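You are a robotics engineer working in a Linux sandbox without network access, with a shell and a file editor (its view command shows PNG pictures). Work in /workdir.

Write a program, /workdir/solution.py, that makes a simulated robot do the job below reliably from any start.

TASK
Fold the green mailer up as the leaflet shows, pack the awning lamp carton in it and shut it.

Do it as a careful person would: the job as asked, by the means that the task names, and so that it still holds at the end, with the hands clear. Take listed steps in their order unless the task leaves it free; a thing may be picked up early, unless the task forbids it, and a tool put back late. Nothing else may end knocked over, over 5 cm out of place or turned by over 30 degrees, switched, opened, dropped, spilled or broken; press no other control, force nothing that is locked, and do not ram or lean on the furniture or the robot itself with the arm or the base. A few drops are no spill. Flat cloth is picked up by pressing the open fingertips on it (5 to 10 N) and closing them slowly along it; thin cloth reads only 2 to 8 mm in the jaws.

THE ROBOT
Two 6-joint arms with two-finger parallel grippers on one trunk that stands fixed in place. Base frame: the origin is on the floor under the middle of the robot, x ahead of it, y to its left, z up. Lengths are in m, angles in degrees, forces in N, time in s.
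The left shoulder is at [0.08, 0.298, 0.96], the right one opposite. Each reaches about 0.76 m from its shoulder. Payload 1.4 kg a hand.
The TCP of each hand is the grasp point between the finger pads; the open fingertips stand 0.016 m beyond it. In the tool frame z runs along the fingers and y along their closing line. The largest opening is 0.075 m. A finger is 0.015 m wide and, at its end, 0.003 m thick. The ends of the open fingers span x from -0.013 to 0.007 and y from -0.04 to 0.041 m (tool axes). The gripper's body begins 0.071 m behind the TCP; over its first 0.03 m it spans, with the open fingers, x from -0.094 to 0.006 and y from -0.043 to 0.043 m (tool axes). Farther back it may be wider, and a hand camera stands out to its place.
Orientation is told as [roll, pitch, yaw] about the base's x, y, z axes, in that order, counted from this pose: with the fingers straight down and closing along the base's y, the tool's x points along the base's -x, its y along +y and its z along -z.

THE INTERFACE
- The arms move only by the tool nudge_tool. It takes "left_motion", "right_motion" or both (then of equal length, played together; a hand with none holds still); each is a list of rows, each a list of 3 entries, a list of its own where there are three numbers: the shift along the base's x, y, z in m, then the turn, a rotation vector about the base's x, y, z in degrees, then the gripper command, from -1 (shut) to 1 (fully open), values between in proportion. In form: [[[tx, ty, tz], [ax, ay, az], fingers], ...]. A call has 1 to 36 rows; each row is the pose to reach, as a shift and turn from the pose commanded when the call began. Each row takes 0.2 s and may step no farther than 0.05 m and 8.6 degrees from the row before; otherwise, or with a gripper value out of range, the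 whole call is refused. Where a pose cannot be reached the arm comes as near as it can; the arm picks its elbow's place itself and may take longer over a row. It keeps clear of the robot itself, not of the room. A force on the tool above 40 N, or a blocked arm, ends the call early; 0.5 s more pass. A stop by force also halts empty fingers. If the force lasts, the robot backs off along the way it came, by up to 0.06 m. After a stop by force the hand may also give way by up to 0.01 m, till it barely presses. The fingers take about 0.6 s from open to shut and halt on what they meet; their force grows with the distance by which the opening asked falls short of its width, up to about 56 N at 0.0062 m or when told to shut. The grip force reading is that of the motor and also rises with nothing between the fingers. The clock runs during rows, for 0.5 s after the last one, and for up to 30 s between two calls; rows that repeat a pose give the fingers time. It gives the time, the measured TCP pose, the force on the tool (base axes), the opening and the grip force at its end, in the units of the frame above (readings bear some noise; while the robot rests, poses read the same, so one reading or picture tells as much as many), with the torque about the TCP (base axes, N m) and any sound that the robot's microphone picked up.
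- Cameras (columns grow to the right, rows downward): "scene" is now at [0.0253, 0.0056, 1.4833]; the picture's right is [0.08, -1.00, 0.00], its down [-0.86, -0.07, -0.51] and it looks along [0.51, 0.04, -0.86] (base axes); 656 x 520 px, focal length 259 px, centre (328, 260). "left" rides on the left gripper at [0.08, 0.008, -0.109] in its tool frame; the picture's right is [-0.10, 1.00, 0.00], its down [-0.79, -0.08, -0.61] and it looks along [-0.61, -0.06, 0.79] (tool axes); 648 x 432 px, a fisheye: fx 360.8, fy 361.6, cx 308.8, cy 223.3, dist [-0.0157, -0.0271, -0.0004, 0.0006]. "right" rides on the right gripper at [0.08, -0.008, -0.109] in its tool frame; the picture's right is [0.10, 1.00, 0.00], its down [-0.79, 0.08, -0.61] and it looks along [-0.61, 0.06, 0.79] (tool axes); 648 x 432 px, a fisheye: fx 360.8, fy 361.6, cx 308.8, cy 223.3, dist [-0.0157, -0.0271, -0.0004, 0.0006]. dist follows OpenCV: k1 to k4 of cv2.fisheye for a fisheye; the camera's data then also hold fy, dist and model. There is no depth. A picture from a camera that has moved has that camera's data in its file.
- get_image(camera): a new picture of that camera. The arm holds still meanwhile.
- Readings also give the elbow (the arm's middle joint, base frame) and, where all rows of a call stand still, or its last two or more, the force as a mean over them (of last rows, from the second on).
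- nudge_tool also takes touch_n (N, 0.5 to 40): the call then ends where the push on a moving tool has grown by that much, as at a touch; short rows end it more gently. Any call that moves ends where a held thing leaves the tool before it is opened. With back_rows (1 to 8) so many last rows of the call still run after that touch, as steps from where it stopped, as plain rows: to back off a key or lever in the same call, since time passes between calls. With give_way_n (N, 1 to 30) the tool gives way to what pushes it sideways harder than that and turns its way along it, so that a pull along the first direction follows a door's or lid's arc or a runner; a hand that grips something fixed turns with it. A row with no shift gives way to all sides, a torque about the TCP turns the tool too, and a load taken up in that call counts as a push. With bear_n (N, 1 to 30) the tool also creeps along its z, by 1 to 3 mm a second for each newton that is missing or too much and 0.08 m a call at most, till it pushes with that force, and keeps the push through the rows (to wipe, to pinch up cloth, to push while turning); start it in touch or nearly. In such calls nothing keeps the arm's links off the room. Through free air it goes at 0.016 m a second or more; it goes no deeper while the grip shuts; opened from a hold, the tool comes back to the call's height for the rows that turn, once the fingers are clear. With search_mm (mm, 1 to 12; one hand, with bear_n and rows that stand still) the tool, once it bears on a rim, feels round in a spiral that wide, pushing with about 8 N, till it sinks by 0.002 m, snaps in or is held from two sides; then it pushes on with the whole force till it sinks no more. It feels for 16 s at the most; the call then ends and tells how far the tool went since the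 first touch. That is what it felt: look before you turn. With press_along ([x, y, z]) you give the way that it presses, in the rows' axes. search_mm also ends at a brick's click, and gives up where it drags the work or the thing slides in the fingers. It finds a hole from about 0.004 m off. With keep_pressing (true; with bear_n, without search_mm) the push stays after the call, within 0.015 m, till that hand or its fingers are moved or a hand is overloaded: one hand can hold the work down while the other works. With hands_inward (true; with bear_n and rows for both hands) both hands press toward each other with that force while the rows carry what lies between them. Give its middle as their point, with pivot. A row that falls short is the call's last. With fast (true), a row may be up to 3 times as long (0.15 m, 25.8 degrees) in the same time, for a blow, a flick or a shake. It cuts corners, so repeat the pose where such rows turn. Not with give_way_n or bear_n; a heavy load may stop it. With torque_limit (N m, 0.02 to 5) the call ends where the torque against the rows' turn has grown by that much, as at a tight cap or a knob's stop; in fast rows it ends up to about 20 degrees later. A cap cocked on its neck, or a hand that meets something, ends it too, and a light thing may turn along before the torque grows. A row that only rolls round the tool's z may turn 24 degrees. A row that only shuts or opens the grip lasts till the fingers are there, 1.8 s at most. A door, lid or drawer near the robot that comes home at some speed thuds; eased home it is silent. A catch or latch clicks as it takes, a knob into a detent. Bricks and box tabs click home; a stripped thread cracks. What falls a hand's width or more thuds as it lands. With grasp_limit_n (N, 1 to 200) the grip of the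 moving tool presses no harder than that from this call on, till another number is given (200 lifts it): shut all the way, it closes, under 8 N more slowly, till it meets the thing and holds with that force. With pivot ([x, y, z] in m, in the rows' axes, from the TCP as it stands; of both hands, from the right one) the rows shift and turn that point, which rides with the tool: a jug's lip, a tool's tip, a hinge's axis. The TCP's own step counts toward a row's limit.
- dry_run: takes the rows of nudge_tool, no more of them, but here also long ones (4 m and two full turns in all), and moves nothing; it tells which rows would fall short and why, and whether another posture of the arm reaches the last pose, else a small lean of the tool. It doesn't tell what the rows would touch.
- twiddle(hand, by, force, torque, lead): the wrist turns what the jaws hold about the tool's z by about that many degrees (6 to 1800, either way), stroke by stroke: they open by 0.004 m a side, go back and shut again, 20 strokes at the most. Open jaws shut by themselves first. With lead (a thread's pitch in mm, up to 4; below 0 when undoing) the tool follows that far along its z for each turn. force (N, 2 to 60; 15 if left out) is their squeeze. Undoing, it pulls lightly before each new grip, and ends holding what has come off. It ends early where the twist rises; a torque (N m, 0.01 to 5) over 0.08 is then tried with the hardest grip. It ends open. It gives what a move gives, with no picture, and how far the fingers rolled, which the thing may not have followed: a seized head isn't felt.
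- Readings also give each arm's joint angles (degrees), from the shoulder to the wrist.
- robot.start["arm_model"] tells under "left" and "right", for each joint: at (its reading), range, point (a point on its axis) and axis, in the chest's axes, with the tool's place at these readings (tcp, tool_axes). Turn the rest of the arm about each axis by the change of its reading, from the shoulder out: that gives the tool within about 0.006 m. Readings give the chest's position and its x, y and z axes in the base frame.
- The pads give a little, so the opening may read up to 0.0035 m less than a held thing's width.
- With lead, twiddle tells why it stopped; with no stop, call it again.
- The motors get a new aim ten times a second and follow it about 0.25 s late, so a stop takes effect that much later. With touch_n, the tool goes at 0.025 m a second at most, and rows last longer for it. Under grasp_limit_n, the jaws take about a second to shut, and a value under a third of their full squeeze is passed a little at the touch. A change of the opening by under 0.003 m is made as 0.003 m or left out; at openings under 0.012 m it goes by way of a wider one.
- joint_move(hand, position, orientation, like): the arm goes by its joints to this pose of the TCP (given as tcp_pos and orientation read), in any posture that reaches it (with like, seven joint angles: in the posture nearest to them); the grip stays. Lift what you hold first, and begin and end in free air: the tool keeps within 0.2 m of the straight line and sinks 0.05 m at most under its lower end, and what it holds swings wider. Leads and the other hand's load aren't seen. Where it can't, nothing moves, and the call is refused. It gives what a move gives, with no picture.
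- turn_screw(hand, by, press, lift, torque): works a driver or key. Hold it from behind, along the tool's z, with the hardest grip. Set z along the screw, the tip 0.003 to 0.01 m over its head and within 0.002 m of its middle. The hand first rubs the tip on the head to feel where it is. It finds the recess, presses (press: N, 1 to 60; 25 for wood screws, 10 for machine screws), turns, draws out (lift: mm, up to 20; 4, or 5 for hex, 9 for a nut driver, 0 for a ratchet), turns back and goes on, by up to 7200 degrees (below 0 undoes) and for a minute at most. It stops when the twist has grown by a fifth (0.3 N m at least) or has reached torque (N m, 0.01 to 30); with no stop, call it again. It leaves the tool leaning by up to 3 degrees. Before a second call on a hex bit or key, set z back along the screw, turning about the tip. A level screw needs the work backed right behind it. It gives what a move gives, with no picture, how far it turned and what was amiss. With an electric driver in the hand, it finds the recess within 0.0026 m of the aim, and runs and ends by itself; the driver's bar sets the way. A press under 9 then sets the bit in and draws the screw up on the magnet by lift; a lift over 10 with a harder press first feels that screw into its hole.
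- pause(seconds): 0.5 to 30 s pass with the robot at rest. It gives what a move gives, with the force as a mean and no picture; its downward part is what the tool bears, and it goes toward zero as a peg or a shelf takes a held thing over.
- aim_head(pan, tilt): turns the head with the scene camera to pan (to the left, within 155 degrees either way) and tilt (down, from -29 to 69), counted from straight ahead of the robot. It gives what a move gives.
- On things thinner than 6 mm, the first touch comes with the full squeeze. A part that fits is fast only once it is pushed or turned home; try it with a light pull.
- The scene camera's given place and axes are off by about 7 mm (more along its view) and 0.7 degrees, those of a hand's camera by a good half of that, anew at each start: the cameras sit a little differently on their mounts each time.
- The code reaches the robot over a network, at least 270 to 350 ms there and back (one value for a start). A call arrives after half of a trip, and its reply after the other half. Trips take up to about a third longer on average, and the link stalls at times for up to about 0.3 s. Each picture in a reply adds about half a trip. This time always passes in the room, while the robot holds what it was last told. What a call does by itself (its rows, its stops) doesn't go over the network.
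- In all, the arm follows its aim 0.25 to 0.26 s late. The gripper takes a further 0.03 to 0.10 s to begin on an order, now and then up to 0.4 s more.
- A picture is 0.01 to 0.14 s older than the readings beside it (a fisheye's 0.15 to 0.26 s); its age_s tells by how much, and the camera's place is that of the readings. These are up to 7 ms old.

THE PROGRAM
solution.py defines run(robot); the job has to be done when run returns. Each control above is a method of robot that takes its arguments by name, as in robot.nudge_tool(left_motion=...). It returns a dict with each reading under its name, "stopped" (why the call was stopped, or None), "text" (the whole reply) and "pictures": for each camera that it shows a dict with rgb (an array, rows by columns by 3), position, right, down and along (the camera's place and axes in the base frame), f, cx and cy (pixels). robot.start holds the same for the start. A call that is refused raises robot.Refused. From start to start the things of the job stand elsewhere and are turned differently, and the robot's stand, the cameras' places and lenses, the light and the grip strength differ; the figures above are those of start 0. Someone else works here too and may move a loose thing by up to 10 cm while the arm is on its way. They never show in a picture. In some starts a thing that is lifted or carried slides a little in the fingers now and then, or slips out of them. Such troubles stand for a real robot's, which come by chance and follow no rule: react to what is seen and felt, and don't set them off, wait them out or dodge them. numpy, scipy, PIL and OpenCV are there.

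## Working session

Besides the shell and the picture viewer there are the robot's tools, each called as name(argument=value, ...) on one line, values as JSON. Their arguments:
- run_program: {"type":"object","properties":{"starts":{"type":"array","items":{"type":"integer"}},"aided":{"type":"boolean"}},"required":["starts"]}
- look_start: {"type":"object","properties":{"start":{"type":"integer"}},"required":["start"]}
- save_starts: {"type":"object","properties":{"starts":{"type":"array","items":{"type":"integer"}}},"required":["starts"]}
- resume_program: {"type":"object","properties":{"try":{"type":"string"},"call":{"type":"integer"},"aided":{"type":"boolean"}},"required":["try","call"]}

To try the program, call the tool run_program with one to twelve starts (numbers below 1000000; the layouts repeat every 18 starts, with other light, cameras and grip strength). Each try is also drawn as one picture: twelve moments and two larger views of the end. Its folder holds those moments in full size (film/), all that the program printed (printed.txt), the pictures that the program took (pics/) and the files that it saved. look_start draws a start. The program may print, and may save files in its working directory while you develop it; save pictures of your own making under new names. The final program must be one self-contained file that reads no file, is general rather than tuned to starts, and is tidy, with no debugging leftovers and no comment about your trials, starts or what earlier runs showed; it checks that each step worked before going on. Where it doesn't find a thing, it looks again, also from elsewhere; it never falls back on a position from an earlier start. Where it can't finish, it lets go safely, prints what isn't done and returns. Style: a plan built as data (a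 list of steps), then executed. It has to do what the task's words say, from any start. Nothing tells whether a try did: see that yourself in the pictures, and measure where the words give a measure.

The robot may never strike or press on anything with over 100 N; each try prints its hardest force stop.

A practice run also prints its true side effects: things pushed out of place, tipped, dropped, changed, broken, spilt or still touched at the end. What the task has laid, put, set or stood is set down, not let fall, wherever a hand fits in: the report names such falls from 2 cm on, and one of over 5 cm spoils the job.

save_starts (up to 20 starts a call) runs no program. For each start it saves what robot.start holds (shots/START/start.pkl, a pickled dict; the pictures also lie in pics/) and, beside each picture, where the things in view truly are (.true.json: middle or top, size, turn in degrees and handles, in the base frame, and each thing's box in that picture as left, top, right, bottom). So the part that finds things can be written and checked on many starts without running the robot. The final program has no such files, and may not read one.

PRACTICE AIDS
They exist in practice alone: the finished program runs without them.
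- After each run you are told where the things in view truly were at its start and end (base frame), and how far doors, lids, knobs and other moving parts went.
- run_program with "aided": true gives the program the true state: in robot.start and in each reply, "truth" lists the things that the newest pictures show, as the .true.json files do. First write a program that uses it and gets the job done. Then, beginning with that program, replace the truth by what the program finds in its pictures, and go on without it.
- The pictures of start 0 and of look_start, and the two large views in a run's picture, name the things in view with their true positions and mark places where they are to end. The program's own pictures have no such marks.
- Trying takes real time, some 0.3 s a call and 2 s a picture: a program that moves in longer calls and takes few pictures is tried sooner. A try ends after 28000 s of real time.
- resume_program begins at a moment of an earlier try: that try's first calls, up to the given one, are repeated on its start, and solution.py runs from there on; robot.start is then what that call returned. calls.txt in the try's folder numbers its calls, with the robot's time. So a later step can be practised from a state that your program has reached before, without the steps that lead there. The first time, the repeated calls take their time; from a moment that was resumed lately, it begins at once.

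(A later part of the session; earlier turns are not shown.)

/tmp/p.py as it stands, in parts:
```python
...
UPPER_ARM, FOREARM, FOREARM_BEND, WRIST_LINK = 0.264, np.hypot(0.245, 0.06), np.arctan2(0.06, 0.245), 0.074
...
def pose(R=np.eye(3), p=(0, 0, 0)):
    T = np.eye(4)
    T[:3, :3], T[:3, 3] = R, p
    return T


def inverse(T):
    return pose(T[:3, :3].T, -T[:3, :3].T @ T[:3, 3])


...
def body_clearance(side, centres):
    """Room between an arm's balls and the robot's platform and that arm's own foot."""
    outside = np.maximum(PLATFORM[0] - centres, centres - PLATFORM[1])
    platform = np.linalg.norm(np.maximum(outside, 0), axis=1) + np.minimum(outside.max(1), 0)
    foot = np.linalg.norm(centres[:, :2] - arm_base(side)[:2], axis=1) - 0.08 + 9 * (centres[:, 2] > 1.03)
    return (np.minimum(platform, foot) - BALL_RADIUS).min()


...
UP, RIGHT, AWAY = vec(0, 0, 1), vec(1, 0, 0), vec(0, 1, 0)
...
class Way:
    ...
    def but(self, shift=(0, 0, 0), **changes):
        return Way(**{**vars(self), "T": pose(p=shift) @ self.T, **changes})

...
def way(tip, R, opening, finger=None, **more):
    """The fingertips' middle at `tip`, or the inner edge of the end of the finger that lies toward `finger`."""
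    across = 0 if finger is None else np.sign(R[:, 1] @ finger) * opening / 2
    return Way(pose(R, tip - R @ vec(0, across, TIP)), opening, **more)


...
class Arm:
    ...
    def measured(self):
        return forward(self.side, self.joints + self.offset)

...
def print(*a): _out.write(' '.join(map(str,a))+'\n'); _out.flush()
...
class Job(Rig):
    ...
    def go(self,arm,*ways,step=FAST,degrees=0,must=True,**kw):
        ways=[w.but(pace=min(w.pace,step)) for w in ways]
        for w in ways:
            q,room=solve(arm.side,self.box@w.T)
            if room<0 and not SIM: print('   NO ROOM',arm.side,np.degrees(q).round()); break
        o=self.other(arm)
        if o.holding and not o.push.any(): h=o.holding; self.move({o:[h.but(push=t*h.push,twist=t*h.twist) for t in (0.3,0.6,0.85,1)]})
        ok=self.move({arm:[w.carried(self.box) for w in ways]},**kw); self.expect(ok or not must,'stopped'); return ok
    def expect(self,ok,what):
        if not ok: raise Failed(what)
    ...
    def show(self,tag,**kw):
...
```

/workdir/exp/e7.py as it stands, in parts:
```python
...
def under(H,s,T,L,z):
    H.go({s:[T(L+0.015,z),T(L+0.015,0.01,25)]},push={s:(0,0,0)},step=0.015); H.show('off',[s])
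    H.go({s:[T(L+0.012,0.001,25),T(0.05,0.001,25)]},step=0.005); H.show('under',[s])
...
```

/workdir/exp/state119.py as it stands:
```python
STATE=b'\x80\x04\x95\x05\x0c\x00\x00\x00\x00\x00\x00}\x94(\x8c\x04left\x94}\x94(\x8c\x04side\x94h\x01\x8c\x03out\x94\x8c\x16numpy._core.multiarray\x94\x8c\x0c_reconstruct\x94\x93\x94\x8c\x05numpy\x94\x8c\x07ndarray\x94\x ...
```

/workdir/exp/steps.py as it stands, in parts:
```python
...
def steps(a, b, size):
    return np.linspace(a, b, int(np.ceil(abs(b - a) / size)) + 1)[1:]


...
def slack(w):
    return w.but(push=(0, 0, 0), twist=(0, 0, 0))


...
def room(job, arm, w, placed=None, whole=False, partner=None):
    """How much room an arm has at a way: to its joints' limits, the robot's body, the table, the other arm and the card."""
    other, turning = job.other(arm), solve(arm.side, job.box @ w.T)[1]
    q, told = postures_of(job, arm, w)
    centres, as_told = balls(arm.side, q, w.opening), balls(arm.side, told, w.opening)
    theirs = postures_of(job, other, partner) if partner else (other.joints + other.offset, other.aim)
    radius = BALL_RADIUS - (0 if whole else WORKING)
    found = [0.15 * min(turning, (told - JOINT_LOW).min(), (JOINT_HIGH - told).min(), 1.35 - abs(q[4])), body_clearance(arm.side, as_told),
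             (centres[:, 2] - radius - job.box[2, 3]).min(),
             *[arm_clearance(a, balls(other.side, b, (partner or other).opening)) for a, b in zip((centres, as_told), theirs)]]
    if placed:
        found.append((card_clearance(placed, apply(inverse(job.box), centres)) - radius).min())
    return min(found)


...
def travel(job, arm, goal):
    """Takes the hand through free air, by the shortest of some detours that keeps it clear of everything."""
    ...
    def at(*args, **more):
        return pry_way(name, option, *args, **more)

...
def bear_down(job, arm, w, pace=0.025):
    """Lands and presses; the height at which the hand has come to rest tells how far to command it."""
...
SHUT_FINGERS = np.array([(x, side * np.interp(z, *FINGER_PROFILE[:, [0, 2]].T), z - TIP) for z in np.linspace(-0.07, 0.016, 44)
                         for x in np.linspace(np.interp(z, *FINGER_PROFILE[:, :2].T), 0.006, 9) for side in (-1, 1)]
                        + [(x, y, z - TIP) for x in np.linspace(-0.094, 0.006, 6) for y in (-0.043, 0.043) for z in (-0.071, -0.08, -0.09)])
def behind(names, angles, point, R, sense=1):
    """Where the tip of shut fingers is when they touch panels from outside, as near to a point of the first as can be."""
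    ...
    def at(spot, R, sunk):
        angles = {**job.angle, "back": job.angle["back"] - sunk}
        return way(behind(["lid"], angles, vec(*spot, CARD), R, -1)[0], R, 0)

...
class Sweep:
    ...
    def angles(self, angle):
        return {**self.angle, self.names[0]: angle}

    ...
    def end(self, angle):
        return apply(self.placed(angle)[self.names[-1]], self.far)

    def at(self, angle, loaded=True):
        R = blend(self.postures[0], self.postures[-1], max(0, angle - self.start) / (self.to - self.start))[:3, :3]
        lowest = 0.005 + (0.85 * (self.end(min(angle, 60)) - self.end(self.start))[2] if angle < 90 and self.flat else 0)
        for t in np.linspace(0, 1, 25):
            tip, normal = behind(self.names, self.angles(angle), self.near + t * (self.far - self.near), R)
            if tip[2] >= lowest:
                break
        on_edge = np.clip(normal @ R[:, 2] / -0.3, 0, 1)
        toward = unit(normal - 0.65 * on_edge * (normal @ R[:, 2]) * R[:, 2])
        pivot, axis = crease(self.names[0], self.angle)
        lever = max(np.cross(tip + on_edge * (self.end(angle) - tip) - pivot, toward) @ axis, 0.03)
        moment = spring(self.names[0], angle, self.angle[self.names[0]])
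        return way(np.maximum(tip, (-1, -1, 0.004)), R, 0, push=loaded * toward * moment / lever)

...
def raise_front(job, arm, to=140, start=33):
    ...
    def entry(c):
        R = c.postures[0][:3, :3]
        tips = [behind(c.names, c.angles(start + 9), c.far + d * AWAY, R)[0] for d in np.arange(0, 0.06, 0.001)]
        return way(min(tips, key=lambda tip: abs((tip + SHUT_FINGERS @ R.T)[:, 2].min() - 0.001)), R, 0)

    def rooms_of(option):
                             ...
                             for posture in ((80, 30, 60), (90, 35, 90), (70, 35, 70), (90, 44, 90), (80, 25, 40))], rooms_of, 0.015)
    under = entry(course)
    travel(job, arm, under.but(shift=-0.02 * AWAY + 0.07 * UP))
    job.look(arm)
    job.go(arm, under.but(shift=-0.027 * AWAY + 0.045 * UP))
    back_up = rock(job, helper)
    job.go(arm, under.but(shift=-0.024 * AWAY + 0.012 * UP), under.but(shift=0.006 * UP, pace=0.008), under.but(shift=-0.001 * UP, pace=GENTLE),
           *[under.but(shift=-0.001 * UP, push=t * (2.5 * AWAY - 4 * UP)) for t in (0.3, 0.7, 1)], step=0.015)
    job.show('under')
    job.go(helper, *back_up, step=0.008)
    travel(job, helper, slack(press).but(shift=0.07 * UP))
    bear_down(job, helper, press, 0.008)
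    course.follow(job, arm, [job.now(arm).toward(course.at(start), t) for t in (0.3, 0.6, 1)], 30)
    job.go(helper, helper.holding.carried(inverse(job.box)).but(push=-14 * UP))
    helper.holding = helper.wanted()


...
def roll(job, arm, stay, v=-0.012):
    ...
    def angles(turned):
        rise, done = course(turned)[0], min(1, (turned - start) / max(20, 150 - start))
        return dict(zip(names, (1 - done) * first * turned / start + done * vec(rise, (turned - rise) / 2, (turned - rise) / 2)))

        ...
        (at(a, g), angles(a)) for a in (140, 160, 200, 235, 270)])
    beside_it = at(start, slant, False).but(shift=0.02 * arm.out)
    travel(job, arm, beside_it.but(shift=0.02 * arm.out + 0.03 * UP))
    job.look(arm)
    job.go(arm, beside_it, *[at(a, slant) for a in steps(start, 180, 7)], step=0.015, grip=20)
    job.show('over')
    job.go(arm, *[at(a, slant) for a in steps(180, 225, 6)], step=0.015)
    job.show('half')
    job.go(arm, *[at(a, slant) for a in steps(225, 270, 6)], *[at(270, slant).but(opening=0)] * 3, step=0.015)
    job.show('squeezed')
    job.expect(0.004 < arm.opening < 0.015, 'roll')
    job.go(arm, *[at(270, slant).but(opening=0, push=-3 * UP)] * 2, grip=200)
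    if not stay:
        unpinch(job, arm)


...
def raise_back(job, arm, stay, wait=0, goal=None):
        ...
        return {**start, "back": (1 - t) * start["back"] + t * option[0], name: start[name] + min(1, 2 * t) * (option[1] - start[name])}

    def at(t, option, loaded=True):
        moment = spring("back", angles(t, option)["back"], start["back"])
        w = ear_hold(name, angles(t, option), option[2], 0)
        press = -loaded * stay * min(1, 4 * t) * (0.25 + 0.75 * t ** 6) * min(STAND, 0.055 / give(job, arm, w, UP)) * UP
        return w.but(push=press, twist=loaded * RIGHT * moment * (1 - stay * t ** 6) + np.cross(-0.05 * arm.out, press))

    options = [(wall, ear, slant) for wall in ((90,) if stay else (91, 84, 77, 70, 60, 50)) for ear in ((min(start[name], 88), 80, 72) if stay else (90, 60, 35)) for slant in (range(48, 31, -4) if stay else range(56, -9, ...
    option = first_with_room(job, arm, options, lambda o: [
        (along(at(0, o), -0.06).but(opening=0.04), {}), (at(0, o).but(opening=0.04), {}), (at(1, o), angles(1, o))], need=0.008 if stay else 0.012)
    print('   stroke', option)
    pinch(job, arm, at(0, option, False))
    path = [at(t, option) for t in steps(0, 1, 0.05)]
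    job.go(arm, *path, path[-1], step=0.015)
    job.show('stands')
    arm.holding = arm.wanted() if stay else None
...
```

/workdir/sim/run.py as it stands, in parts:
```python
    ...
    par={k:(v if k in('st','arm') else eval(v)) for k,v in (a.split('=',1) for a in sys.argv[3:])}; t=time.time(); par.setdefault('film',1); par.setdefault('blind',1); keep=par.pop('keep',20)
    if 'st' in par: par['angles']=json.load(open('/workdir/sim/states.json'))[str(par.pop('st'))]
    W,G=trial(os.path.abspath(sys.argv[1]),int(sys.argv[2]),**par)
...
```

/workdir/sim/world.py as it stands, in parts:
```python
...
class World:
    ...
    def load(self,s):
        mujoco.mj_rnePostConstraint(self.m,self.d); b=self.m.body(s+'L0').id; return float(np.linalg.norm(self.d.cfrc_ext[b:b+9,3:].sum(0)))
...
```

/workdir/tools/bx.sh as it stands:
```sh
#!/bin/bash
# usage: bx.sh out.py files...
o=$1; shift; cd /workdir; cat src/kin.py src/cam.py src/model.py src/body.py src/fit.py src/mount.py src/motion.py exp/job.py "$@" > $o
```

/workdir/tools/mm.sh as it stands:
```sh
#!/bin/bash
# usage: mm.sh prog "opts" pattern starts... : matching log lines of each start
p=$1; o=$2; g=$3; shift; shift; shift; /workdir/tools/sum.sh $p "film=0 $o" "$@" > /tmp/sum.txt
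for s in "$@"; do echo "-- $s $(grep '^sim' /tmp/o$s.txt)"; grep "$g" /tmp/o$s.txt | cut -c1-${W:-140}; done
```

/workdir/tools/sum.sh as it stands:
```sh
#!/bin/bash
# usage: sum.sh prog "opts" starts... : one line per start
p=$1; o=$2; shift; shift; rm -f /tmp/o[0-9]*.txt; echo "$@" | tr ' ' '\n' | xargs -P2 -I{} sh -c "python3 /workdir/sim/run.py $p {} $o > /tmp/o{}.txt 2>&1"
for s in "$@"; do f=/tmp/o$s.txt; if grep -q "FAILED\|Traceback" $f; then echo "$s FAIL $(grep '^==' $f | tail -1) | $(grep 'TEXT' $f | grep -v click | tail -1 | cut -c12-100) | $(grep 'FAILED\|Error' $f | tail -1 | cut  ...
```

```bash
cd /workdir; grep -v "look\|option" runs/031_start25/log.txt | cut -c1-190; cat runs/031_start25/printed.txt | head
```

```text
== 18 raise_front right 
[128] rocked 278s @416,163,-90 tilt(11, 12) l[-50,157,53]w0 r[31,-139,50]w0 back=39 LBE=91 LI=16 RBE=92 RI=12
[130] under 282s @431,165,-88 tilt(7, 8) l[-43,145,54]w0 r[31,-124,2]w0 
[136] holds 294s @430,165,-88 l[22,-9,-3]w0 r[31,-123,2]w0 front=18
[138] started 296s @430,165,-88 l[22,-9,-3]w0 r[20,-99,57]w0 front=5
[139] stage 300s @430,165,-88 l[22,-9,-3]w0 r[47,-44,59]w0 
      to 105 short -28.5 model 7.2 gain 1.0 missing -8.4 dq [-0. -0.  1. -1. -1. -1.] [1.1, 2.6, -0.3]
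[140] stage 301s @430,164,-88 l[21,-9,-2]w0 r[61,-41,14]w0 
      to 140 short -23.5 model 9.0 gain 0.8 missing -9.1 dq [-0.  1.  1. -2. -1. -1.] [0.7, 0.5, 1.5]
[141] swept 301s @430,164,-88 l[21,-9,-2]w0 r[61,-41,14]w0 
[144] left 336s @430,164,-88 l[22,-9,-2]w0 r[44,-129,133]w0 
== 19 sweep right right front ear
[149] started 345s @430,164,-88 l[24,-4,1]w0 r[207,-108,2]w0 
[150] stage 348s @430,164,-88 l[24,-4,1]w0 r[141,-96,48]w0 
      to 63 short 0.4 model 0.7 gain 1.0 missing 0.1 dq [ 0.  0. -1.  1.  1.  1.] [-3.7, -3.8, -0.5]
[151] stage 350s @430,164,-88 l[24,-4,1]w0 r[101,-95,52]w0 
      to 98 short -5.2 model 1.3 gain 1.01 missing -1.1 dq [ 1.  1. -1.  1.  1.  1.] [-4.2, -4.4, 0.1]
[152] stage 352s @430,164,-88 l[24,-4,1]w0 r[77,-97,41]w0 
      to 133 short -0.9 model 1.6 gain 0.82 missing -0.4 dq [ 1.  1. -1.  1.  1.  1.] [-3.5, -6.3, -0.3]
[153] stage 354s @430,164,-88 l[24,-4,1]w0 r[67,-102,14]w0 
      to 168 short -2.0 model 1.9 gain 0.8 missing -0.6 dq [ 0.  2. -2. -1.  1.  0.] [-3.7, -3.9, 1.4]
[154] swept 354s @430,164,-88 l[24,-4,1]w0 r[67,-102,14]w0 
[156] left 358s @430,164,-88 l[24,-4,1]w0 r[142,-94,144]w0 
== 20 sweep right right outer
[160] started 368s @430,164,-88 l[24,-4,1]w0 r[230,-12,32]w0 RO=3 RT=6 RI=21
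[161] stage 371s @430,164,-88 l[24,-4,1]w0 r[173,-8,84]w0 RO=39 RT=10 RI=27
      to 57 short 7.3 model 0.8 gain 1.0 missing 1.4 dq [ 1. -2. -2.  1. -0.  1.] [-1.1, -1.8, -2.8]
[162] stage 374s @430,164,-88 l[24,-4,1]w0 r[100,-6,69]w0 RBE=101 RO=97 RT=2 RI=14
      to 92 short -9.5 model 2.4 gain 1.17 missing -3.0 dq [ 1.  2.  1. -1.  1.  0.] [0.0, -2.4, 3.4]
[163] swept 374s @430,164,-88 l[24,-4,1]w0 r[100,-6,69]w0 
[165] left 378s @430,164,-88 l[24,-4,1]w0 r[230,-9,148]w0 RBE=93 RO=47
== 21 stand_by left 
== 22 hold right 
[173] holds 393s @430,164,-88 l[-241,-42,149]w75 r[50,-11,1]w0 
== 23 sweep left left front ear
[178] started 405s @430,164,-88 l[-210,-111,4]w0 r[50,-11,1]w0 
[179] stage 409s @430,164,-88 l[-142,-98,50]w0 r[50,-11,1]w0 
      to 63 short -1.7 model 0.7 gain 1.0 missing -0.6 dq [-0. -1. -1.  1.  1. -1.] [-0.4, 0.8, -3.5]
[180] stage 411s @430,164,-88 l[-107,-96,49]w0 r[50,-11,1]w0 
      to 98 short -3.5 model 1.3 gain 0.94 missing -1.1 dq [-0.  1.  0. -1.  1. -1.] [-2.0, 0.6, 1.7]
[181] stage 413s @430,164,-88 l[-76,-97,40]w0 r[50,-11,1]w0 
      to 133 short -2.9 model 1.6 gain 0.8 missing -1.4 dq [-0.  1.  1. -1. -1. -1.] [0.8, 0.9, 3.1]
[182] stage 415s @430,164,-88 l[-65,-105,12]w0 r[50,-11,1]w0 
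      to 168 short -3.8 model 1.9 gain 0.8 missing -2.7 dq [-1.  0.  1. -1. -1. -1.] [-0.6, 0.1, 2.0]
[183] swept 415s @430,164,-88 l[-65,-105,12]w0 r[50,-11,1]w0 
[185] left 418s @430,164,-88 l[-139,-93,149]w0 r[50,-11,1]w0 
== 24 sweep left left outer
[189] started 429s @430,164,-88 l[-223,-10,36]w0 r[50,-11,1]w0 LO=7 LT=6 LI=24
[190] stage 432s @430,164,-88 l[-173,-6,82]w0 r[50,-11,1]w0 LO=39 LT=10 LI=29
      to 57 short 8.6 model 0.8 gain 1.0 missing 2.0 dq [-1. -2.  1. -0.  3. -2.] [4.6, 6.3, -1.1]
[191] stage 433s @430,164,-88 l[-172,-6,82]w0 r[50,-11,1]w0 
      to 57 short 7.8 model 0.8 gain 1.24 missing 1.8 dq [-1. -2.  1.  0.  3. -1.] [4.0, 6.3, -1.2]
[192] stage 436s @430,164,-88 l[-100,-9,59]w0 r[50,-11,1]w0 LBE=107 LO=102 LT=1 LI=16
      to 92 short -9.7 model 2.4 gain 1.47 missing -3.4 dq [-1.  1.  1. -1. -0. -1.] [-0.7, 3.0, 1.9]
[193] swept 436s @430,164,-88 l[-100,-9,59]w0 r[50,-11,1]w0 
[195] left 440s @430,164,-88 l[-230,-11,149]w0 r[50,-11,1]w0 LBE=92 LO=51
== 25 let_go right 
== 26 raise_back left 
   stroke (90, 88, 44)
   travel spare 0.0 [np.float64(0.016), np.float64(-0.001)]
   NO ROOM left [ -4.  64. -57.  -2.  -1.  -7.]
[200] pinched 450s @431,160,-88 l[-105,62,37]w2 r[42,-8,127]w0 
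[202] stands 455s @424,159,-86 l[-109,40,23]w2 r[40,-3,127]w0 back=90 LBE=87 LO=40
== 27 roll right 
   travel spare 0.0 [np.float64(0.004), np.float64(0.033)]
[206] over 467s @424,160,-87 l[-110,39,23]w2 r[76,-4,74]w57 RBE=97 RO=91 RT=45 RI=33
[208] half 470s @424,161,-87 l[-109,39,23]w2 r[81,-5,44]w42 RBE=91 RT=97
[210] squeezed 474s @424,161,-87 l[-109,39,23]w2 r[92,-4,30]w22 RT=93 RI=69
[211] FAILED roll 474s @424,161,-87 l[-109,39,23]w2 r[92,-4,30]w22 
real 922
```

```bash
cd /workdir; ls runs/031_start25/pics | grep -v json | tr '\n' ' '; ls runs/031_start25/film; python3 - <<'E'
import pickle
L=pickle.load(open('runs/031_start25/log.pkl','rb'))['log']
for l in L:
    r=l['r']
    if l['call']>=200 and 'right_opening' in r: print(l['call'],r['time_s'],r['right_opening'],r['right_gripper_force'],r['right_wrist_force'],r['left_wrist_force'],{k:round(v) for k,v in l['angles'].items() if k.startswith('right') or k=='back'}.values())
print(L[-3]['r']['text'])
E
grep -A22 "== 26" runs/031_start25/log.txt | grep look
```

```text
153_right.png 157_left.png 160_scene.png 162_scene.png 168_scene.png 170_scene.png 173_scene.png 177_scene.png 180_right.png 182_scene.png 187_scene.png 189_scene.png 191_right.png 193_scene.png 196_scene.png 198_scene.png 202_right.png 206_scene.png 209_left.png 211_scene.png 216_scene.png 218_scene.png 220_left.png 222_scene.png 226_scene.png 228_scene.png 231_left.png 235_scene.png 237_right.png 239_scene.png 241_scene.png 243_scene.png 244_scene.png 00_0s.png
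01_36s.png
02_75s.png
03_115s.png
04_171s.png
05_262s.png
06_302s.png
07_369s.png
08_419s.png
09_440s.png
10_470s.png
11_475s.png
200 450.0 0.0 39.0 [-0.5, -1.0, -1.5] [4.1, -0.1, 2.5] dict_values([38, 0, 92, 46, 1, 14, 0])
201 455.1 0.0 38.8 [-0.5, -1.1, -1.4] [-0.4, 0.9, 12.1] dict_values([90, 0, 92, 46, 1, 14, 0])
203 460.6 0.0749 0.1 [0.4, -0.1, 0.6] [-0.5, 0.6, 12.0] dict_values([90, 0, 92, 46, 1, 14, 0])
205 466.9 0.057 0.2 [-4.4, -5.8, 2.7] [-0.7, 1.6, 11.1] dict_values([91, 0, 97, 91, 45, 33, 0])
207 469.9 0.0422 0.3 [-4.8, -4.8, 1.5] [0.0, 0.6, 11.4] dict_values([91, 0, 93, 88, 96, 32, 0])
209 473.8 0.0221 16.3 [0.6, 0.7, 7.7] [0.1, 1.8, 10.0] dict_values([91, 0, 90, 90, 94, 68, 0])
time_s: 473.8
left_tcp_pos: [0.4389, 0.2697, 0.7728]
left_orientation: [-5.5, -45.9, 6.9]
left_wrist_force: [0.1, 1.8, 10.0]
left_mean force: [0.23, 0.86, 9.17]
left_moment: [-0.65, -0.14, 0.0]
left_opening: 0.0022
left_gripper_force: 55.7
left_joint angles: [5.0, 24.8, 0.0, 144.1, -35.0, 93.1, 8.3]
left_elbow: [0.1901, 0.289, 1.2]
right_tcp_pos: [0.4169, 0.0625, 0.7828]
right_orientation: [3.2, -21.2, 1.5]
right_wrist_force: [0.6, 0.7, 7.7]
right_mean force: [-0.6, 0.84, 7.98]
right_moment: [0.15, 0.07, -0.09]
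right_opening: 0.0221
right_gripper_force: 16.3
right_joint angles: [46.2, 53.4, 0.0, 72.1, 36.8, 102.3, 42.2]
right_elbow: [0.2211, -0.133, 1.1171]
right joints allow a turn about the tool's z of: [70.0, -160.0]
chest position: [-0.0001, 0.0001, 0.9601]
chest axes: [[1.0, 0.0, 0.0003], [0.0, 1.0, 0.0001], [-0.0003, -0.0001, 1.0]]
head pan, tilt: [21.7, 66.4]
   look left 87 0.9 [-1.   0.7 -1.7  1.1 -1.8  4.8] moved [-5.   5.1  4.4]
   look right 110 0.75 [ 1.2  0.2 -0.5 -0.9  2.6 -1. ] moved [-4.5  1.9  6.3]
```

View /workdir/runs/031_start25/film.png

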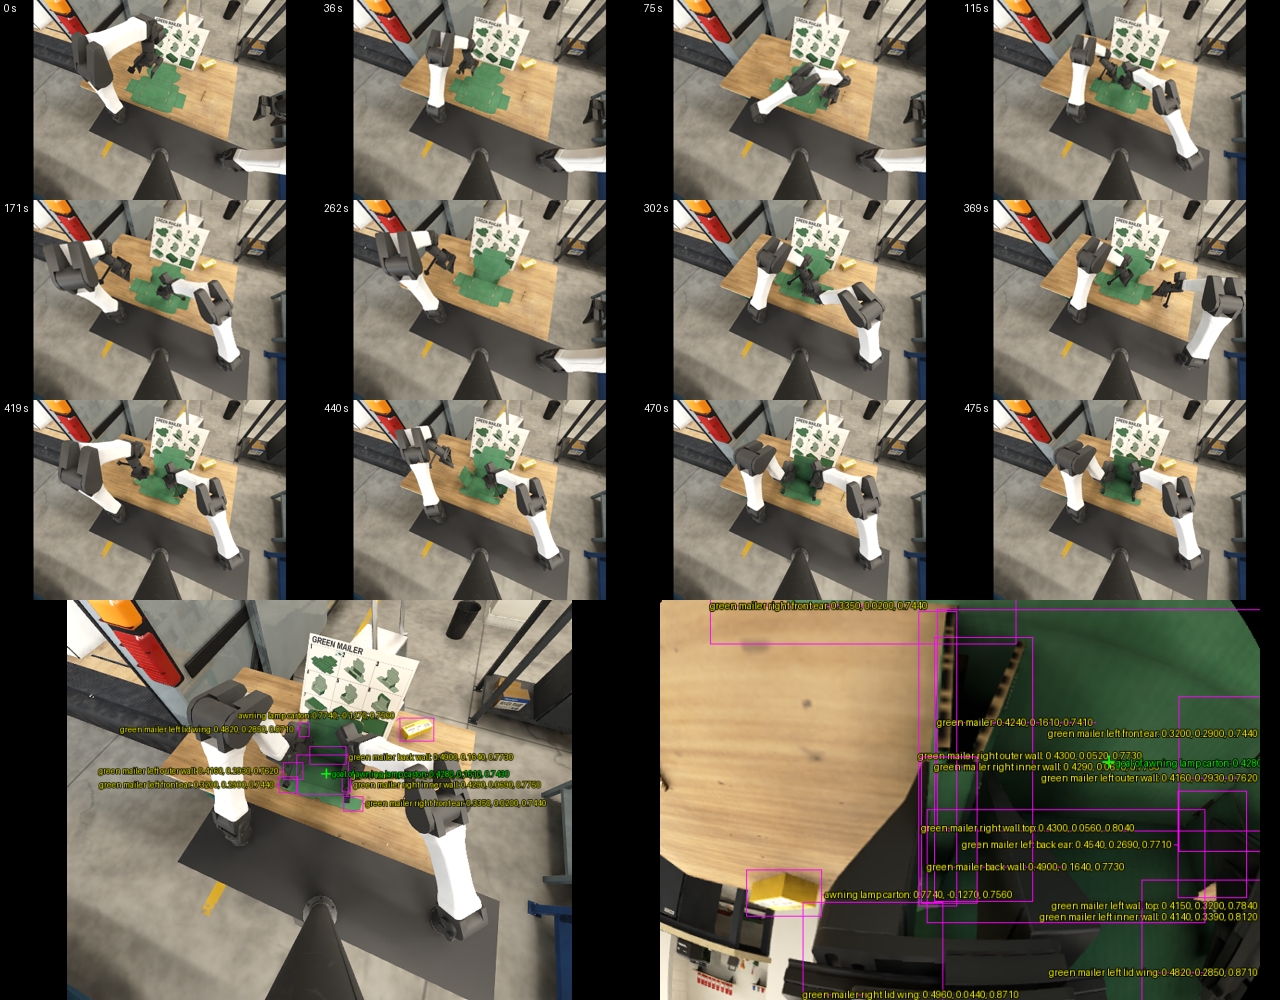

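```bash
cd /workdir
python3 - <<'E'
s=open('exp/steps.py').read()
s=s.replace("""        tips = [behind(c.names, c.angles(start + 9), c.far + d * AWAY, R)[0] for d in np.arange(0, 0.06, 0.001)]
        return way(min(tips, key=lambda tip: abs((tip + SHUT_FINGERS @ R.T)[:, 2].min() - 0.001)), R, 0)
""","""        tips = [behind(c.names, c.angles(20), c.far + d * AWAY, R)[0] for d in np.arange(0, 0.06, 0.001)]
        return way(min(tips, key=lambda tip: abs((tip + SHUT_FINGERS @ R.T)[:, 2].min() - 0.001)) + 0.009 * AWAY, R, 0)
""")
s=s.replace("""    job.show('under')
    job.go(helper, *back_up, step=0.008)
    travel(job, helper, slack(press).but(shift=0.07 * UP))
    bear_down(job, helper, press, 0.008)
""","""    job.show('under')
    job.go(helper, *back_up, step=0.008)
    job.box = job.box @ pose(p=((inverse(job.box) @ arm.measured() - under.T)[1, 3] + 0.009) * AWAY)
    travel(job, helper, slack(press).but(shift=0.07 * UP))
    bear_down(job, helper, press, 0.008)
    print('   box error', ((inverse(job.box) @ job.true_box)[:2, 3] * 1e3).round(1))
""")
s=s.replace("""    job.go(arm, *[at(a, slant) for a in steps(225, 270, 6)], *[at(270, slant).but(opening=0)] * 3, step=0.015)
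    job.show('squeezed')
    job.expect(0.004 < arm.opening < 0.015, 'roll')
    job.go(arm, *[at(270, slant).but(opening=0, push=-3 * UP)] * 2, grip=200)
""","""    job.go(arm, *[at(a, slant) for a in steps(225, 270, 6)], *[at(270, slant).but(opening=0)] * 3, step=0.015)
    job.show('squeezed')
    if arm.opening < 0.035:
        job.go(arm, *[at(270, slant, False).but(opening=0)] * 3, grip=200)
        job.show('hard')
    job.expect(0.004 < arm.opening < 0.015, 'roll')
""")
open('exp/steps.py','w').write(s)
import json
S=json.load(open('sim/states.json')); S['q']={**S['p'],'left outer':48,'left top':1,'left inner':16,'right outer':47,'right top':2,'right inner':14}; json.dump(S,open('sim/states.json','w'))
E
tools/bx.sh /tmp/p.py exp/steps.py exp/m6.py; tools/mm.sh /tmp/p.py "err=0.0015 st=f place=[.41,.17,-90] range=[18,19]" "holds\|box err\|] left\|FAIL\|TEXT\|spare\|Error" 5 7 8 9;  tools/sum.sh /tmp/p.py "film=0 err=0.001 st=q place=[.42,.17,-90] range=[26,33]" 5 7 8 9 0 2 3 4 | cut -c1-240; cat /tmp/o7.txt | cut -c1-200
```

```text
-- 5 sim 78 real 7 {'k': 1.2, 'mu_f': 0.59, 'mu_c': 0.46, 'sett': 0.59}
[18] holds 35s @417,168,-89 l[-7,22,6]w0 r[-3,-123,3]w0 front=19 lid=-1 flap=2
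   box error [ 2.  -2.1]
[25] left 77s @420,170,-89 l[-9,12,6]w0 r[15,-112,139]w0 front=83 back=42
-- 7 sim 78 real 5 {'k': 1.11, 'mu_f': 0.61, 'mu_c': 0.48, 'sett': 0.58}
[18] holds 37s @417,169,-89 l[23,18,6]w0 r[26,-122,4]w0 front=18 back=41
   box error [ 1.3 -0.6]
[23] left 77s @416,170,-89 l[24,17,6]w0 r[50,-111,134]w0 front=82
-- 8 sim 78 real 7 {'k': 0.96, 'mu_f': 0.62, 'mu_c': 0.45, 'sett': 0.6}
[18] holds 37s @415,169,-89 l[-8,18,6]w0 r[-3,-128,3]w0 front=12 lid=-1 flap=2
   box error [ 1.2 -0.1]
[23] left 77s @415,171,-89 l[-10,9,6]w0 r[15,-109,138]w0 front=83 back=41 LFE=-1 RFE=-1
-- 9 sim 79 real 9 {'k': 1.24, 'mu_f': 0.52, 'mu_c': 0.47, 'sett': 0.6}
[18] holds 35s @414,168,-89 l[25,23,6]w0 r[25,-123,3]w0 front=19 lid=-1 flap=2
   box error [ 1.6 -4. ]
[25] left 77s @414,169,-89 l[25,23,6]w0 r[42,-108,136]w0 front=85 LFE=-2 RFE=-2
5 ok clicks=2  sim 65 re
7 ok clicks=2  sim 67 re
8 ok clicks=2  sim 66 re
9 ok clicks=2  sim 64 re
0 ok clicks=2  sim 65 re
2 ok clicks=2  sim 65 re
3 ok clicks=2  sim 64 re
4 ok clicks=2  sim 65 re
== 26 raise_back left 
   option 1 of 15 0.008
   stroke (90, 88, 44)
[9] pinched 15s @423,165,-89 tilt(1, 1) l[-106,64,43]w2 front=80 back=40 LFE=90 LBE=89 LO=47 LI=16 RFE=88 RBE=91 RO=46 RI=14
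[10] stands 20s @420,169,-91 l[-105,33,25]w2 back=91
== 27 roll right 
   option 4 of 8 0.014
[13] over 29s @421,168,-90 l[-106,32,24]w2 r[88,-10,66]w58 RO=87 RT=42 RI=42
[14] half 32s @420,168,-90 l[-105,32,24]w2 r[90,-9,43]w44 RT=65 RI=63
   TEXT 15 click
[15] squeezed 35s @420,168,-90 l[-105,32,25]w2 r[105,-6,26]w9 front=84 RO=90 RT=90 RI=90
[16] hard 36s @421,168,-90 l[-105,32,24]w2 r[105,-6,26]w9 
== 28 unpinch left 
[17] let go 38s @421,169,-90 l[-103,-5,91]w30 r[105,-6,26]w8 back=83 lid=-3
== 29 roll left 
   option 3 of 8 0.014
   travel spare -0.008 [np.float64(0.027), np.float64(0.034)]
[20] over 49s @421,170,-90 l[-85,-13,60]w58 r[105,-6,26]w8 LFE=94 LBE=94 LO=91 LT=47 LI=40
[21] half 51s @423,169,-90 l[-89,-16,36]w43 r[105,-6,26]w8 LT=73 LI=60
   TEXT 22 click
[22] squeezed 54s @423,169,-90 l[-105,-21,15]w9 r[105,-6,27]w8 LFE=90 LBE=90 LT=90 LI=91
[23] hard 56s @426,168,-90 tilt(1, 1) l[-106,-21,15]w8 r[105,-6,27]w8 
[24] let go 58s @426,169,-89 tilt(1, 1) l[-102,-44,90]w30 r[105,-7,27]w8 
== 30 park left 
== 31 unpinch right 
[26] let go 63s @425,168,-89 r[102,-37,101]w30 
== 32 park right 

sim 67 real 14 {'k': 1.11, 'mu_f': 0.61, 'mu_c': 0.48, 'sett': 0.58}
```

```bash
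cd /workdir; python3 - <<'E'
s=open('exp/steps.py').read()
s=s.replace("lowest = 0.005 + (0.85 * (self.end(min(angle, 60)) - self.end(self.start))[2] if angle < 90 and self.flat else 0)","lowest = 0.005 + (min(0.038, 0.85 * (self.end(min(angle, 60)) - self.end(self.start))[2]) if angle < 90 and self.flat else 0)")
open('exp/steps.py','w').write(s)
E
tools/bx.sh /tmp/p.py exp/steps.py exp/m6.py; tools/sum.sh /tmp/p.py "film=0 err=0.001 st=f place=[.41,.17,-90] range=[18,33]" 5 7 8 9 0 2 3 4 | cut -c1-240; grep -A8 "== 2[04]" /tmp/o7.txt | grep -v "to " | cut -c1-150; grep -h "] left.*O=" /tmp/o?.txt | cut -c60-
```

```text
5 FAIL == 26 raise_back left  | stopped in row 4 (left): 42 N, lag 0.007 L back ear|L1:58 L back ear|L4:41 L back ear|L2: | [68] FAILED stopped 176s @414,162,-91 l[-105,50,42]w0 r[42,-2,128]w0 back=53 LBE=91
7 ok clicks=2  sim 229 r
8 ok clicks=2  sim 230 r
9 ok clicks=2  sim 228 r
0 ok clicks=2  sim 231 r
2 ok clicks=2  sim 227 r
3 ok clicks=2  sim 226 r
4 ok clicks=2  sim 228 r
== 20 sweep right right outer
   option 7 of 9 0.003
[35] started 106s @415,170,-89 l[23,17,6]w0 r[224,-4,45]w0 RO=9 RT=7 RI=22
[36] stage 108s @415,170,-89 l[23,17,6]w0 r[134,0,62]w0 RO=71 RT=1 RI=17
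[37] stage 110s @415,170,-89 l[23,17,6]w0 r[110,0,64]w0 RFE=106 RBE=96 RO=94
[37] swept 110s @415,170,-89 l[23,17,6]w0 r[110,0,64]w0 
[38] left 112s @415,170,-89 l[23,17,6]w0 r[207,-30,128]w0 RFE=89 RBE=94 RO=47
--
== 24 sweep left left outer
   option 1 of 9 0.006
[57] started 159s @415,170,-89 l[-221,-4,41]w0 r[50,-4,6]w0 LO=8 LT=6 LI=26
[58] stage 162s @414,170,-89 l[-142,-3,45]w0 r[50,-4,6]w0 front=78 LO=56 LT=0 LI=21 RO=44
[59] stage 163s @414,170,-88 l[-112,-1,52]w0 r[50,-4,6]w0 LBE=94 LO=91
[59] swept 163s @414,170,-88 l[-112,-1,52]w0 r[50,-4,6]w0 
[60] left 166s @414,169,-88 l[-203,-10,131]w0 r[50,-4,6]w0 LO=43
E=86 RO=44
LO=44
FE=88 RO=44 RT=2 RI=18
LO=44
FE=91 RO=46
LO=44
FE=90 RO=45 RT=2 RI=18
LFE=93 LO=46 RO=42
FE=88 RO=46
O=45
FE=89 RBE=94 RO=47
LO=43
E=92 RO=46 RT=2 RI=18
LO=46
O=45
LO=44
```

```bash
cd /workdir; grep -A8 "== 26" /tmp/o5.txt | cut -c1-330;  grep -B1 -A3 "== 26" /tmp/o7.txt | cut -c1-200
```

```text
== 26 raise_back left 
   stroke (90, 88, 48)
[67] pinched 174s @412,168,-90 l[-103,60,41]w2 r[47,0,128]w0 
   TEXT 68 stopped in row 4 (left): 42 N, lag 0.007 L back ear|L1:58 L back ear|L4:41 L back ear|L2:36 L back ear|L5:14 carton|table:1 W[41.4 -5.2  4.9  1.1 10.4  0.2]
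[68] FAILED stopped 176s @414,162,-91 l[-105,50,42]w0 r[42,-2,128]w0 back=53 LBE=91

sim 176 real 19 {'k': 1.2, 'mu_f': 0.59, 'mu_c': 0.46, 'sett': 0.59}
== 25 let_go right 
== 26 raise_back left 
   stroke (90, 88, 48)
[65] pinched 176s @413,171,-89 l[-104,64,42]w2 r[51,-3,126]w0 
[66] stands 181s @415,173,-88 l[-105,33,25]w2 r[53,-5,126]w0 back=92 LBE=89 RFE=86 RBE=91
```

```bash
cd /workdir; python3 - <<'E'
s=open('exp/steps.py').read()
s=s.replace("1.35 - abs(q[4])), body_clearance(arm.side, as_told),","1.35 - abs(q[4])), body_clearance(arm.side, as_told),\n             0.05 * (min(q[2], told[2]) + np.pi / 2 - FOREARM_BEND - 0.25),")
s=s.replace("(range(48, 31, -4) if stay","(range(48, 23, -4) if stay")
open('exp/steps.py','w').write(s)
E
tools/bx.sh /tmp/p.py exp/steps.py exp/m6.py; tools/sum.sh /tmp/p.py "film=0 err=0.001 st=f place=[.41,.17,-90] range=[18,33]" 5 7 8 9 | cut -c1-240; grep -h "stroke" /tmp/o?.txt; grep "==\|option\|spare" /tmp/o5.txt | tr '\n' ' '
```

```text
5 FAIL == 26 raise_back left  | stopped in row 4 (left): 42 N, lag 0.007 L back ear|L1:58 L back ear|L4:41 L back ear|L2: | [68] FAILED stopped 176s @414,162,-91 l[-105,50,42]w0 r[42,-2,128]w0 back=53 LBE=91
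7 ok clicks=2  sim 229 r
8 ok clicks=2  sim 230 r
9 ok clicks=2  sim 228 r
   stroke (90, 88, 48)
   stroke (90, 88, 48)
   stroke (90, 88, 48)
   stroke (90, 88, 48)
== 18 raise_front right     option 34 of 90 0.012 == 19 sweep right right front ear    option 6 of 12 0.021 == 20 sweep right right outer    option 1 of 9 0.004 == 21 stand_by left  == 22 hold right     option 2 of 12 0.015 == 23 sweep left left front ear    option 3 of 12 0.016 == 24 sweep left left outer    option 1 of 9 0.005 == 25 let_go right  == 26 raise_back left  
```

```bash
cd /workdir; tools/bx.sh solution.py exp/steps.py exp/m6.py exp/state119.py; echo "PICS=('scene',); RANGE=(18,33)" >> solution.py; python3 -c "compile(open('solution.py').read(),'s','exec')"
```

```text
(no output)
```

resume_program(try="027_start25", call=119, aided=true)

```text
start 25: the program ran to its end; ended at 473 s after 92 calls; force stops 1, the hardest at 40 N; side effects: spare mailer left back ear is still touched; picture: runs/032_start25/film.png
truly, at the start (base frame, m): green mailer middle [0.347, 0.2, 0.741], turned -88.0 degrees; awning lamp carton middle [0.774, -0.127, 0.756], turned -43.0 degrees; green mailer inside top [0.351, 0.2, 0.743], turned -88.0 degrees; green mailer front wall middle [0.249, 0.196, 0.741], turned to 0.0 degrees (shut 90.0, open 0.0); green mailer left outer wall middle [0.341, 0.34, 0.741], turned to 0.0 degrees (shut 90.0, open 0.0); green mailer left front ear middle [0.245, 0.33, 0.741], turned to -0.0 degrees (shut 90.0, open 0.0); green mailer back wall middle [0.445, 0.204, 0.741], turned to -0.0 degrees (shut 90.0, open 0.0); green mailer left wall top middle [0.34, 0.375, 0.741], turned to 0.0 degrees (shut 90.0, open 0.0); green mailer left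 back ear middle [0.438, 0.339, 0.741], turned to 0.0 degrees (shut 90.0, open 0.0); green mailer left inner wall middle [0.338, 0.409, 0.741], turned to 0.0 degrees (shut 90.0, open 0.0); green mailer right outer wall middle [0.353, 0.06, 0.741], turned to 0.0 degrees (shut 90.0, open 0.0); green mailer right front ear middle [0.256, 0.061, 0.741], turned to -0.0 degrees (shut 90.0, open 0.0); green mailer right back ear middle [0.449, 0.069, 0.741], turned to 0.0 degrees (shut 90.0, open 0.0); green mailer right wall top middle [0.355, 0.025, 0.741], turned to 0.0 degrees (shut 90.0, open 0.0); green mailer lid middle [0.541, 0.208, 0.741], turned to -0.0 degrees (shut 90.0, open 0.0); green mailer left lid wing middle [0.538, 0.329, 0.741], turned to 0.0 degrees (shut 90.0, open 0.0)
truly, at the end (base frame, m): green mailer middle [0.429, 0.159, 0.742], turned -90.0 degrees; awning lamp carton middle [0.774, -0.127, 0.756], turned -43.0 degrees; green mailer inside top [0.433, 0.159, 0.743], turned -90.0 degrees; green mailer left back ear middle [0.464, 0.265, 0.771], turned to 88.0 degrees (shut 90.0, open 0.0); green mailer left outer wall middle [0.429, 0.299, 0.742], turned to 0.1 degrees (shut 90.0, open 0.0); drill bit middle [0.465, -0.16, 0.743], turned -7.0 degrees; green mailer right inner wall middle [0.429, -0.039, 0.766], turned to 47.7 degrees (shut 90.0, open 0.0); green mailer left wall top middle [0.429, 0.334, 0.742], turned to 3.8 degrees (shut 90.0, open 0.0); green mailer left inner wall middle [0.429, 0.354, 0.768], turned to 53.6 degrees (shut 90.0, open 0.0); green mailer left front ear middle [0.359, 0.294, 0.772], turned to 1.0 degrees (shut 90.0, open 0.0); green mailer left lid wing middle [0.492, 0.28, 0.871], turned to 0.1 degrees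 (shut 90.0, open 0.0); green mailer right wall top middle [0.429, -0.016, 0.742], turned to 2.4 degrees (shut 90.0, open 0.0); green mailer back wall middle [0.494, 0.159, 0.773], turned to 91.7 degrees (shut 90.0, open 0.0); green mailer front wall middle [0.359, 0.159, 0.773], turned to 84.1 degrees (shut 90.0, open 0.0); green mailer right outer wall middle [0.429, 0.019, 0.742], turned to 0.1 degrees (shut 90.0, open 0.0); green mailer lid middle [0.492, 0.159, 0.869], turned to -0.6 degrees (shut 90.0, open 0.0)
truly, parts that move: green mailer front wall turns from 90 (shut) to 0 (open) degrees: 0 at the start, 0 to 141.3 on the way, 84.1 at the end; green mailer left outer wall turns from 90 (shut) to 0 (open) degrees: 0 at the start, -1.8 to 2.1 on the way, 0.1 at the end; green mailer left front ear turns from 90 (shut) to 0 (open) degrees: -0 at the start, -13.3 to 10.7 on the way, 1 at the end; green mailer back wall turns from 90 (shut) to 0 (open) degrees: -0 at the start, -0 to 91.7 on the way, 91.7 at the end; green mailer left wall top turns from 90 (shut) to 0 (open) degrees: 0 at the start, 0 to 16.5 on the way, 3.8 at the end; green mailer left back ear turns from 90 (shut) to 0 (open) degrees: 0 at the start, 0 to 91.1 on the way, 88 at the end; green mailer left inner wall turns from 90 (shut) to 0 (open) degrees: 0 at the start, 0 to 123.8 on the way, 53.6 at the end; green mailer right outer wall turns from 90 (shut) to 0 (open) degrees: 0 at the start, -1.7 to 2.1 on the way, 0.1 at the end
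```

```bash
cd /workdir; grep -v "look\|option" runs/032_start25/log.txt | cut -c1-190
```

```text
== 18 raise_front right 
[128] rocked 278s @416,163,-90 tilt(11, 14) l[-50,157,52]w0 r[29,-145,49]w0 back=39 LBE=91 LI=16 RBE=92 RI=12
[130] under 282s @422,163,-89 tilt(9, 10) l[-47,154,53]w0 r[30,-122,3]w0 
[136] holds 294s @422,163,-89 l[22,12,-2]w0 r[30,-122,2]w0 front=20
   box error [ 0.  -1.9]
[138] started 297s @422,163,-89 l[22,11,-2]w0 r[30,-108,28]w0 front=42
[139] stage 300s @422,163,-89 l[22,12,-2]w0 r[34,-52,49]w0 front=109
      to 105 short -6.6 model 7.2 gain 1.0 missing -1.8 dq [-2. -0.  1. -3.  3. -2.] [-3.1, 3.9, 1.1]
[140] stage 302s @422,163,-89 l[22,12,-2]w0 r[36,-31,35]w0 front=138 LFE=-6 RFE=-6
      to 140 short -2.2 model 9.0 gain 0.8 missing -0.7 dq [-2.  3.  1. -0.  1. -1.] [-6.1, -0.4, 7.8]
[141] swept 302s @422,163,-89 l[22,12,-2]w0 r[36,-31,35]w0 
[144] left 336s @422,162,-89 l[21,11,-2]w0 r[44,-111,132]w0 front=84 LFE=-1 RFE=-1
== 19 sweep right right front ear
[149] started 344s @422,162,-89 l[23,16,1]w0 r[149,-68,37]w0 front=88 RFE=7
[150] stage 348s @422,162,-89 l[23,16,1]w0 r[147,-56,36]w0 front=98 RFE=14
      to 63 short 20.0 model 0.9 gain 1.0 missing 3.3 dq [-0.  2. -2. -4. -1. -0.] [-9.8, -8.0, 4.3]
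[151] stage 349s @422,162,-89 l[23,16,1]w0 r[147,-56,36]w0 
      to 63 short 19.9 model 0.9 gain 1.27 missing 3.2 dq [-0.  1. -2. -5. -1. -0.] [-7.8, -7.0, 3.5]
[152] stage 350s @422,162,-89 l[23,16,1]w0 r[147,-56,36]w0 
      to 63 short 19.9 model 0.9 gain 1.54 missing 3.3 dq [ 0.  1. -2. -6. -1. -0.] [-6.5, -6.1, 3.6]
[153] stage 352s @422,163,-89 l[24,16,2]w0 r[136,-57,34]w0 front=103
      to 98 short 22.6 model 1.3 gain 1.82 missing 4.8 dq [ 1.  2. -3. -8. -1.  0.] [-7.0, -9.7, 4.9]
[154] stage 353s @422,163,-89 l[24,16,2]w0 r[135,-58,34]w0 
      to 98 short 21.3 model 1.3 gain 2.15 missing 4.5 dq [ 1.  2. -2. -9. -1. -0.] [-8.8, -13.2, 4.4]
[155] stage 355s @422,163,-89 l[24,16,2]w0 r[135,-58,34]w0 
      to 98 short 21.1 model 1.3 gain 2.48 missing 4.4 dq [ 1.  2. -2. -9. -1. -0.] [-8.6, -13.7, 5.2]
[156] stage 357s @422,163,-89 l[24,16,1]w0 r[111,-68,32]w0 
      to 133 short -3.2 model 1.6 gain 2.8 missing -0.7 dq [ 2.  2. -2. -9. -2.  0.] [-7.1, -17.2, 6.1]
[157] stage 358s @422,163,-89 l[24,16,1]w0 r[64,-90,28]w0 front=90 RFE=2
      to 168 short -33.5 model 1.9 gain 2.67 missing -5.4 dq [ 0. -1.  1. -1.  0.  1.] [2.8, 1.6, 0.0]
[158] swept 358s @422,163,-89 l[24,16,1]w0 r[64,-90,28]w0 
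[160] left 362s @423,162,-88 l[23,16,1]w0 r[139,-35,129]w0 front=84
== 20 sweep right right outer
[164] started 374s @423,162,-88 l[23,16,1]w0 r[232,-6,34]w0 RT=6 RI=21
[165] stage 377s @423,162,-88 l[23,16,1]w0 r[141,-2,48]w0 RT=16 RI=120
      to 57 short -3.3 model 1.6 gain 1.0 missing -0.5 dq [ 1.  1. -1. -0. -1.  1.] [-2.6, -4.1, 4.0]
[166] stage 379s @423,162,-88 l[23,16,1]w0 r[104,-6,63]w0 RT=5 RI=62
      to 92 short -8.0 model 2.4 gain 0.91 missing -2.1 dq [ 0.  1. -1.  1.  1.  1.] [-4.5, -4.0, 2.1]
[167] swept 379s @423,162,-88 l[23,16,1]w0 r[104,-6,63]w0 
[169] left 383s @423,162,-88 l[23,16,1]w0 r[211,-25,133]w0 RI=48
== 21 stand_by left 
== 22 hold right 
[177] holds 401s @423,162,-88 l[-242,-42,150]w75 r[51,-7,3]w0 
== 23 sweep left left front ear
[182] started 412s @423,162,-88 l[-149,-72,36]w0 r[51,-6,2]w0 front=88 LFE=5
[183] stage 415s @423,162,-88 l[-140,-56,37]w0 r[51,-6,3]w0 front=104 LFE=11
      to 63 short 10.2 model 0.9 gain 1.0 missing 2.5 dq [-1.  1. -2. -2.  2. -0.] [-6.8, 1.9, 0.7]
[184] stage 416s @423,162,-88 l[-138,-56,37]w0 r[51,-6,3]w0 
      to 63 short 8.7 model 0.9 gain 1.27 missing 2.2 dq [-1.  1. -2. -2.  3. -0.] [-6.8, 1.2, 1.5]
[185] stage 417s @423,162,-88 l[-137,-56,37]w0 r[51,-6,3]w0 
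      to 63 short 8.1 model 0.9 gain 1.54 missing 2.0 dq [-1.  1. -2. -3.  3.  0.] [-5.8, 1.2, 2.2]
[186] stage 419s @423,162,-88 l[-112,-58,36]w0 r[51,-6,3]w0 front=107
      to 98 short -3.2 model 1.3 gain 1.82 missing -0.9 dq [-1.  1. -2. -6.  3.  0.] [-6.4, 2.4, 2.0]
[187] stage 421s @423,162,-88 l[-84,-63,33]w0 r[51,-6,3]w0 
      to 133 short -20.7 model 1.6 gain 1.66 missing -4.1 dq [-1. -1.  1. -4.  2. -0.] [3.3, 2.7, 0.1]
[188] stage 423s @423,162,-88 l[-66,-79,28]w0 r[51,-6,2]w0 front=96 LFE=-0
      to 168 short -22.7 model 1.9 gain 1.29 missing -3.2 dq [-1. -2.  1. -2. -0. -1.] [4.4, 1.1, -1.7]
[189] swept 423s @423,162,-88 l[-66,-79,28]w0 r[51,-6,2]w0 
[191] left 426s @428,164,-91 l[-133,-39,135]w0 r[52,-7,3]w0 front=84
== 24 sweep left left outer
[195] started 438s @428,163,-91 l[-227,-7,36]w0 r[51,-7,3]w0 LT=9 LI=28
[196] stage 441s @428,163,-91 l[-145,-4,43]w0 r[51,-7,3]w0 LT=16 LI=124
      to 57 short 2.8 model 1.6 gain 1.0 missing 0.8 dq [-1. -1.  1. -0.  0. -2.] [2.0, 4.7, -2.7]
[197] stage 443s @428,163,-91 l[-101,-16,48]w0 r[51,-7,3]w0 LT=6 LI=65
      to 92 short -12.0 model 2.4 gain 1.14 missing -3.7 dq [-0. -2.  1. -1. -1. -1.] [2.5, 2.1, -2.8]
[198] swept 443s @428,163,-91 l[-101,-16,48]w0 r[51,-7,3]w0 
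[200] left 447s @428,163,-91 l[-213,-26,126]w0 r[51,-7,3]w0 LI=54
== 25 let_go right 
== 26 raise_back left 
   stroke (90, 88, 40)
[205] pinched 458s @428,160,-90 l[-103,69,45]w2 r[70,-32,117]w0 
[207] stands 463s @428,159,-90 l[-107,35,31]w2 r[69,-33,117]w0 back=91 LBE=88
== 27 roll right 
   travel spare 0.0 [np.float64(0.027), np.float64(-0.005)]
   TEXT 210 stopped in row 5 (right hand): the force on the tool passed its limit at 40 N (the readings are from after the stop); the commanded pose is now the measured one
[211] FAILED stopped 472s @429,159,-90 l[-106,37,34]w2 r[262,-1,40]w75 
real 618
```

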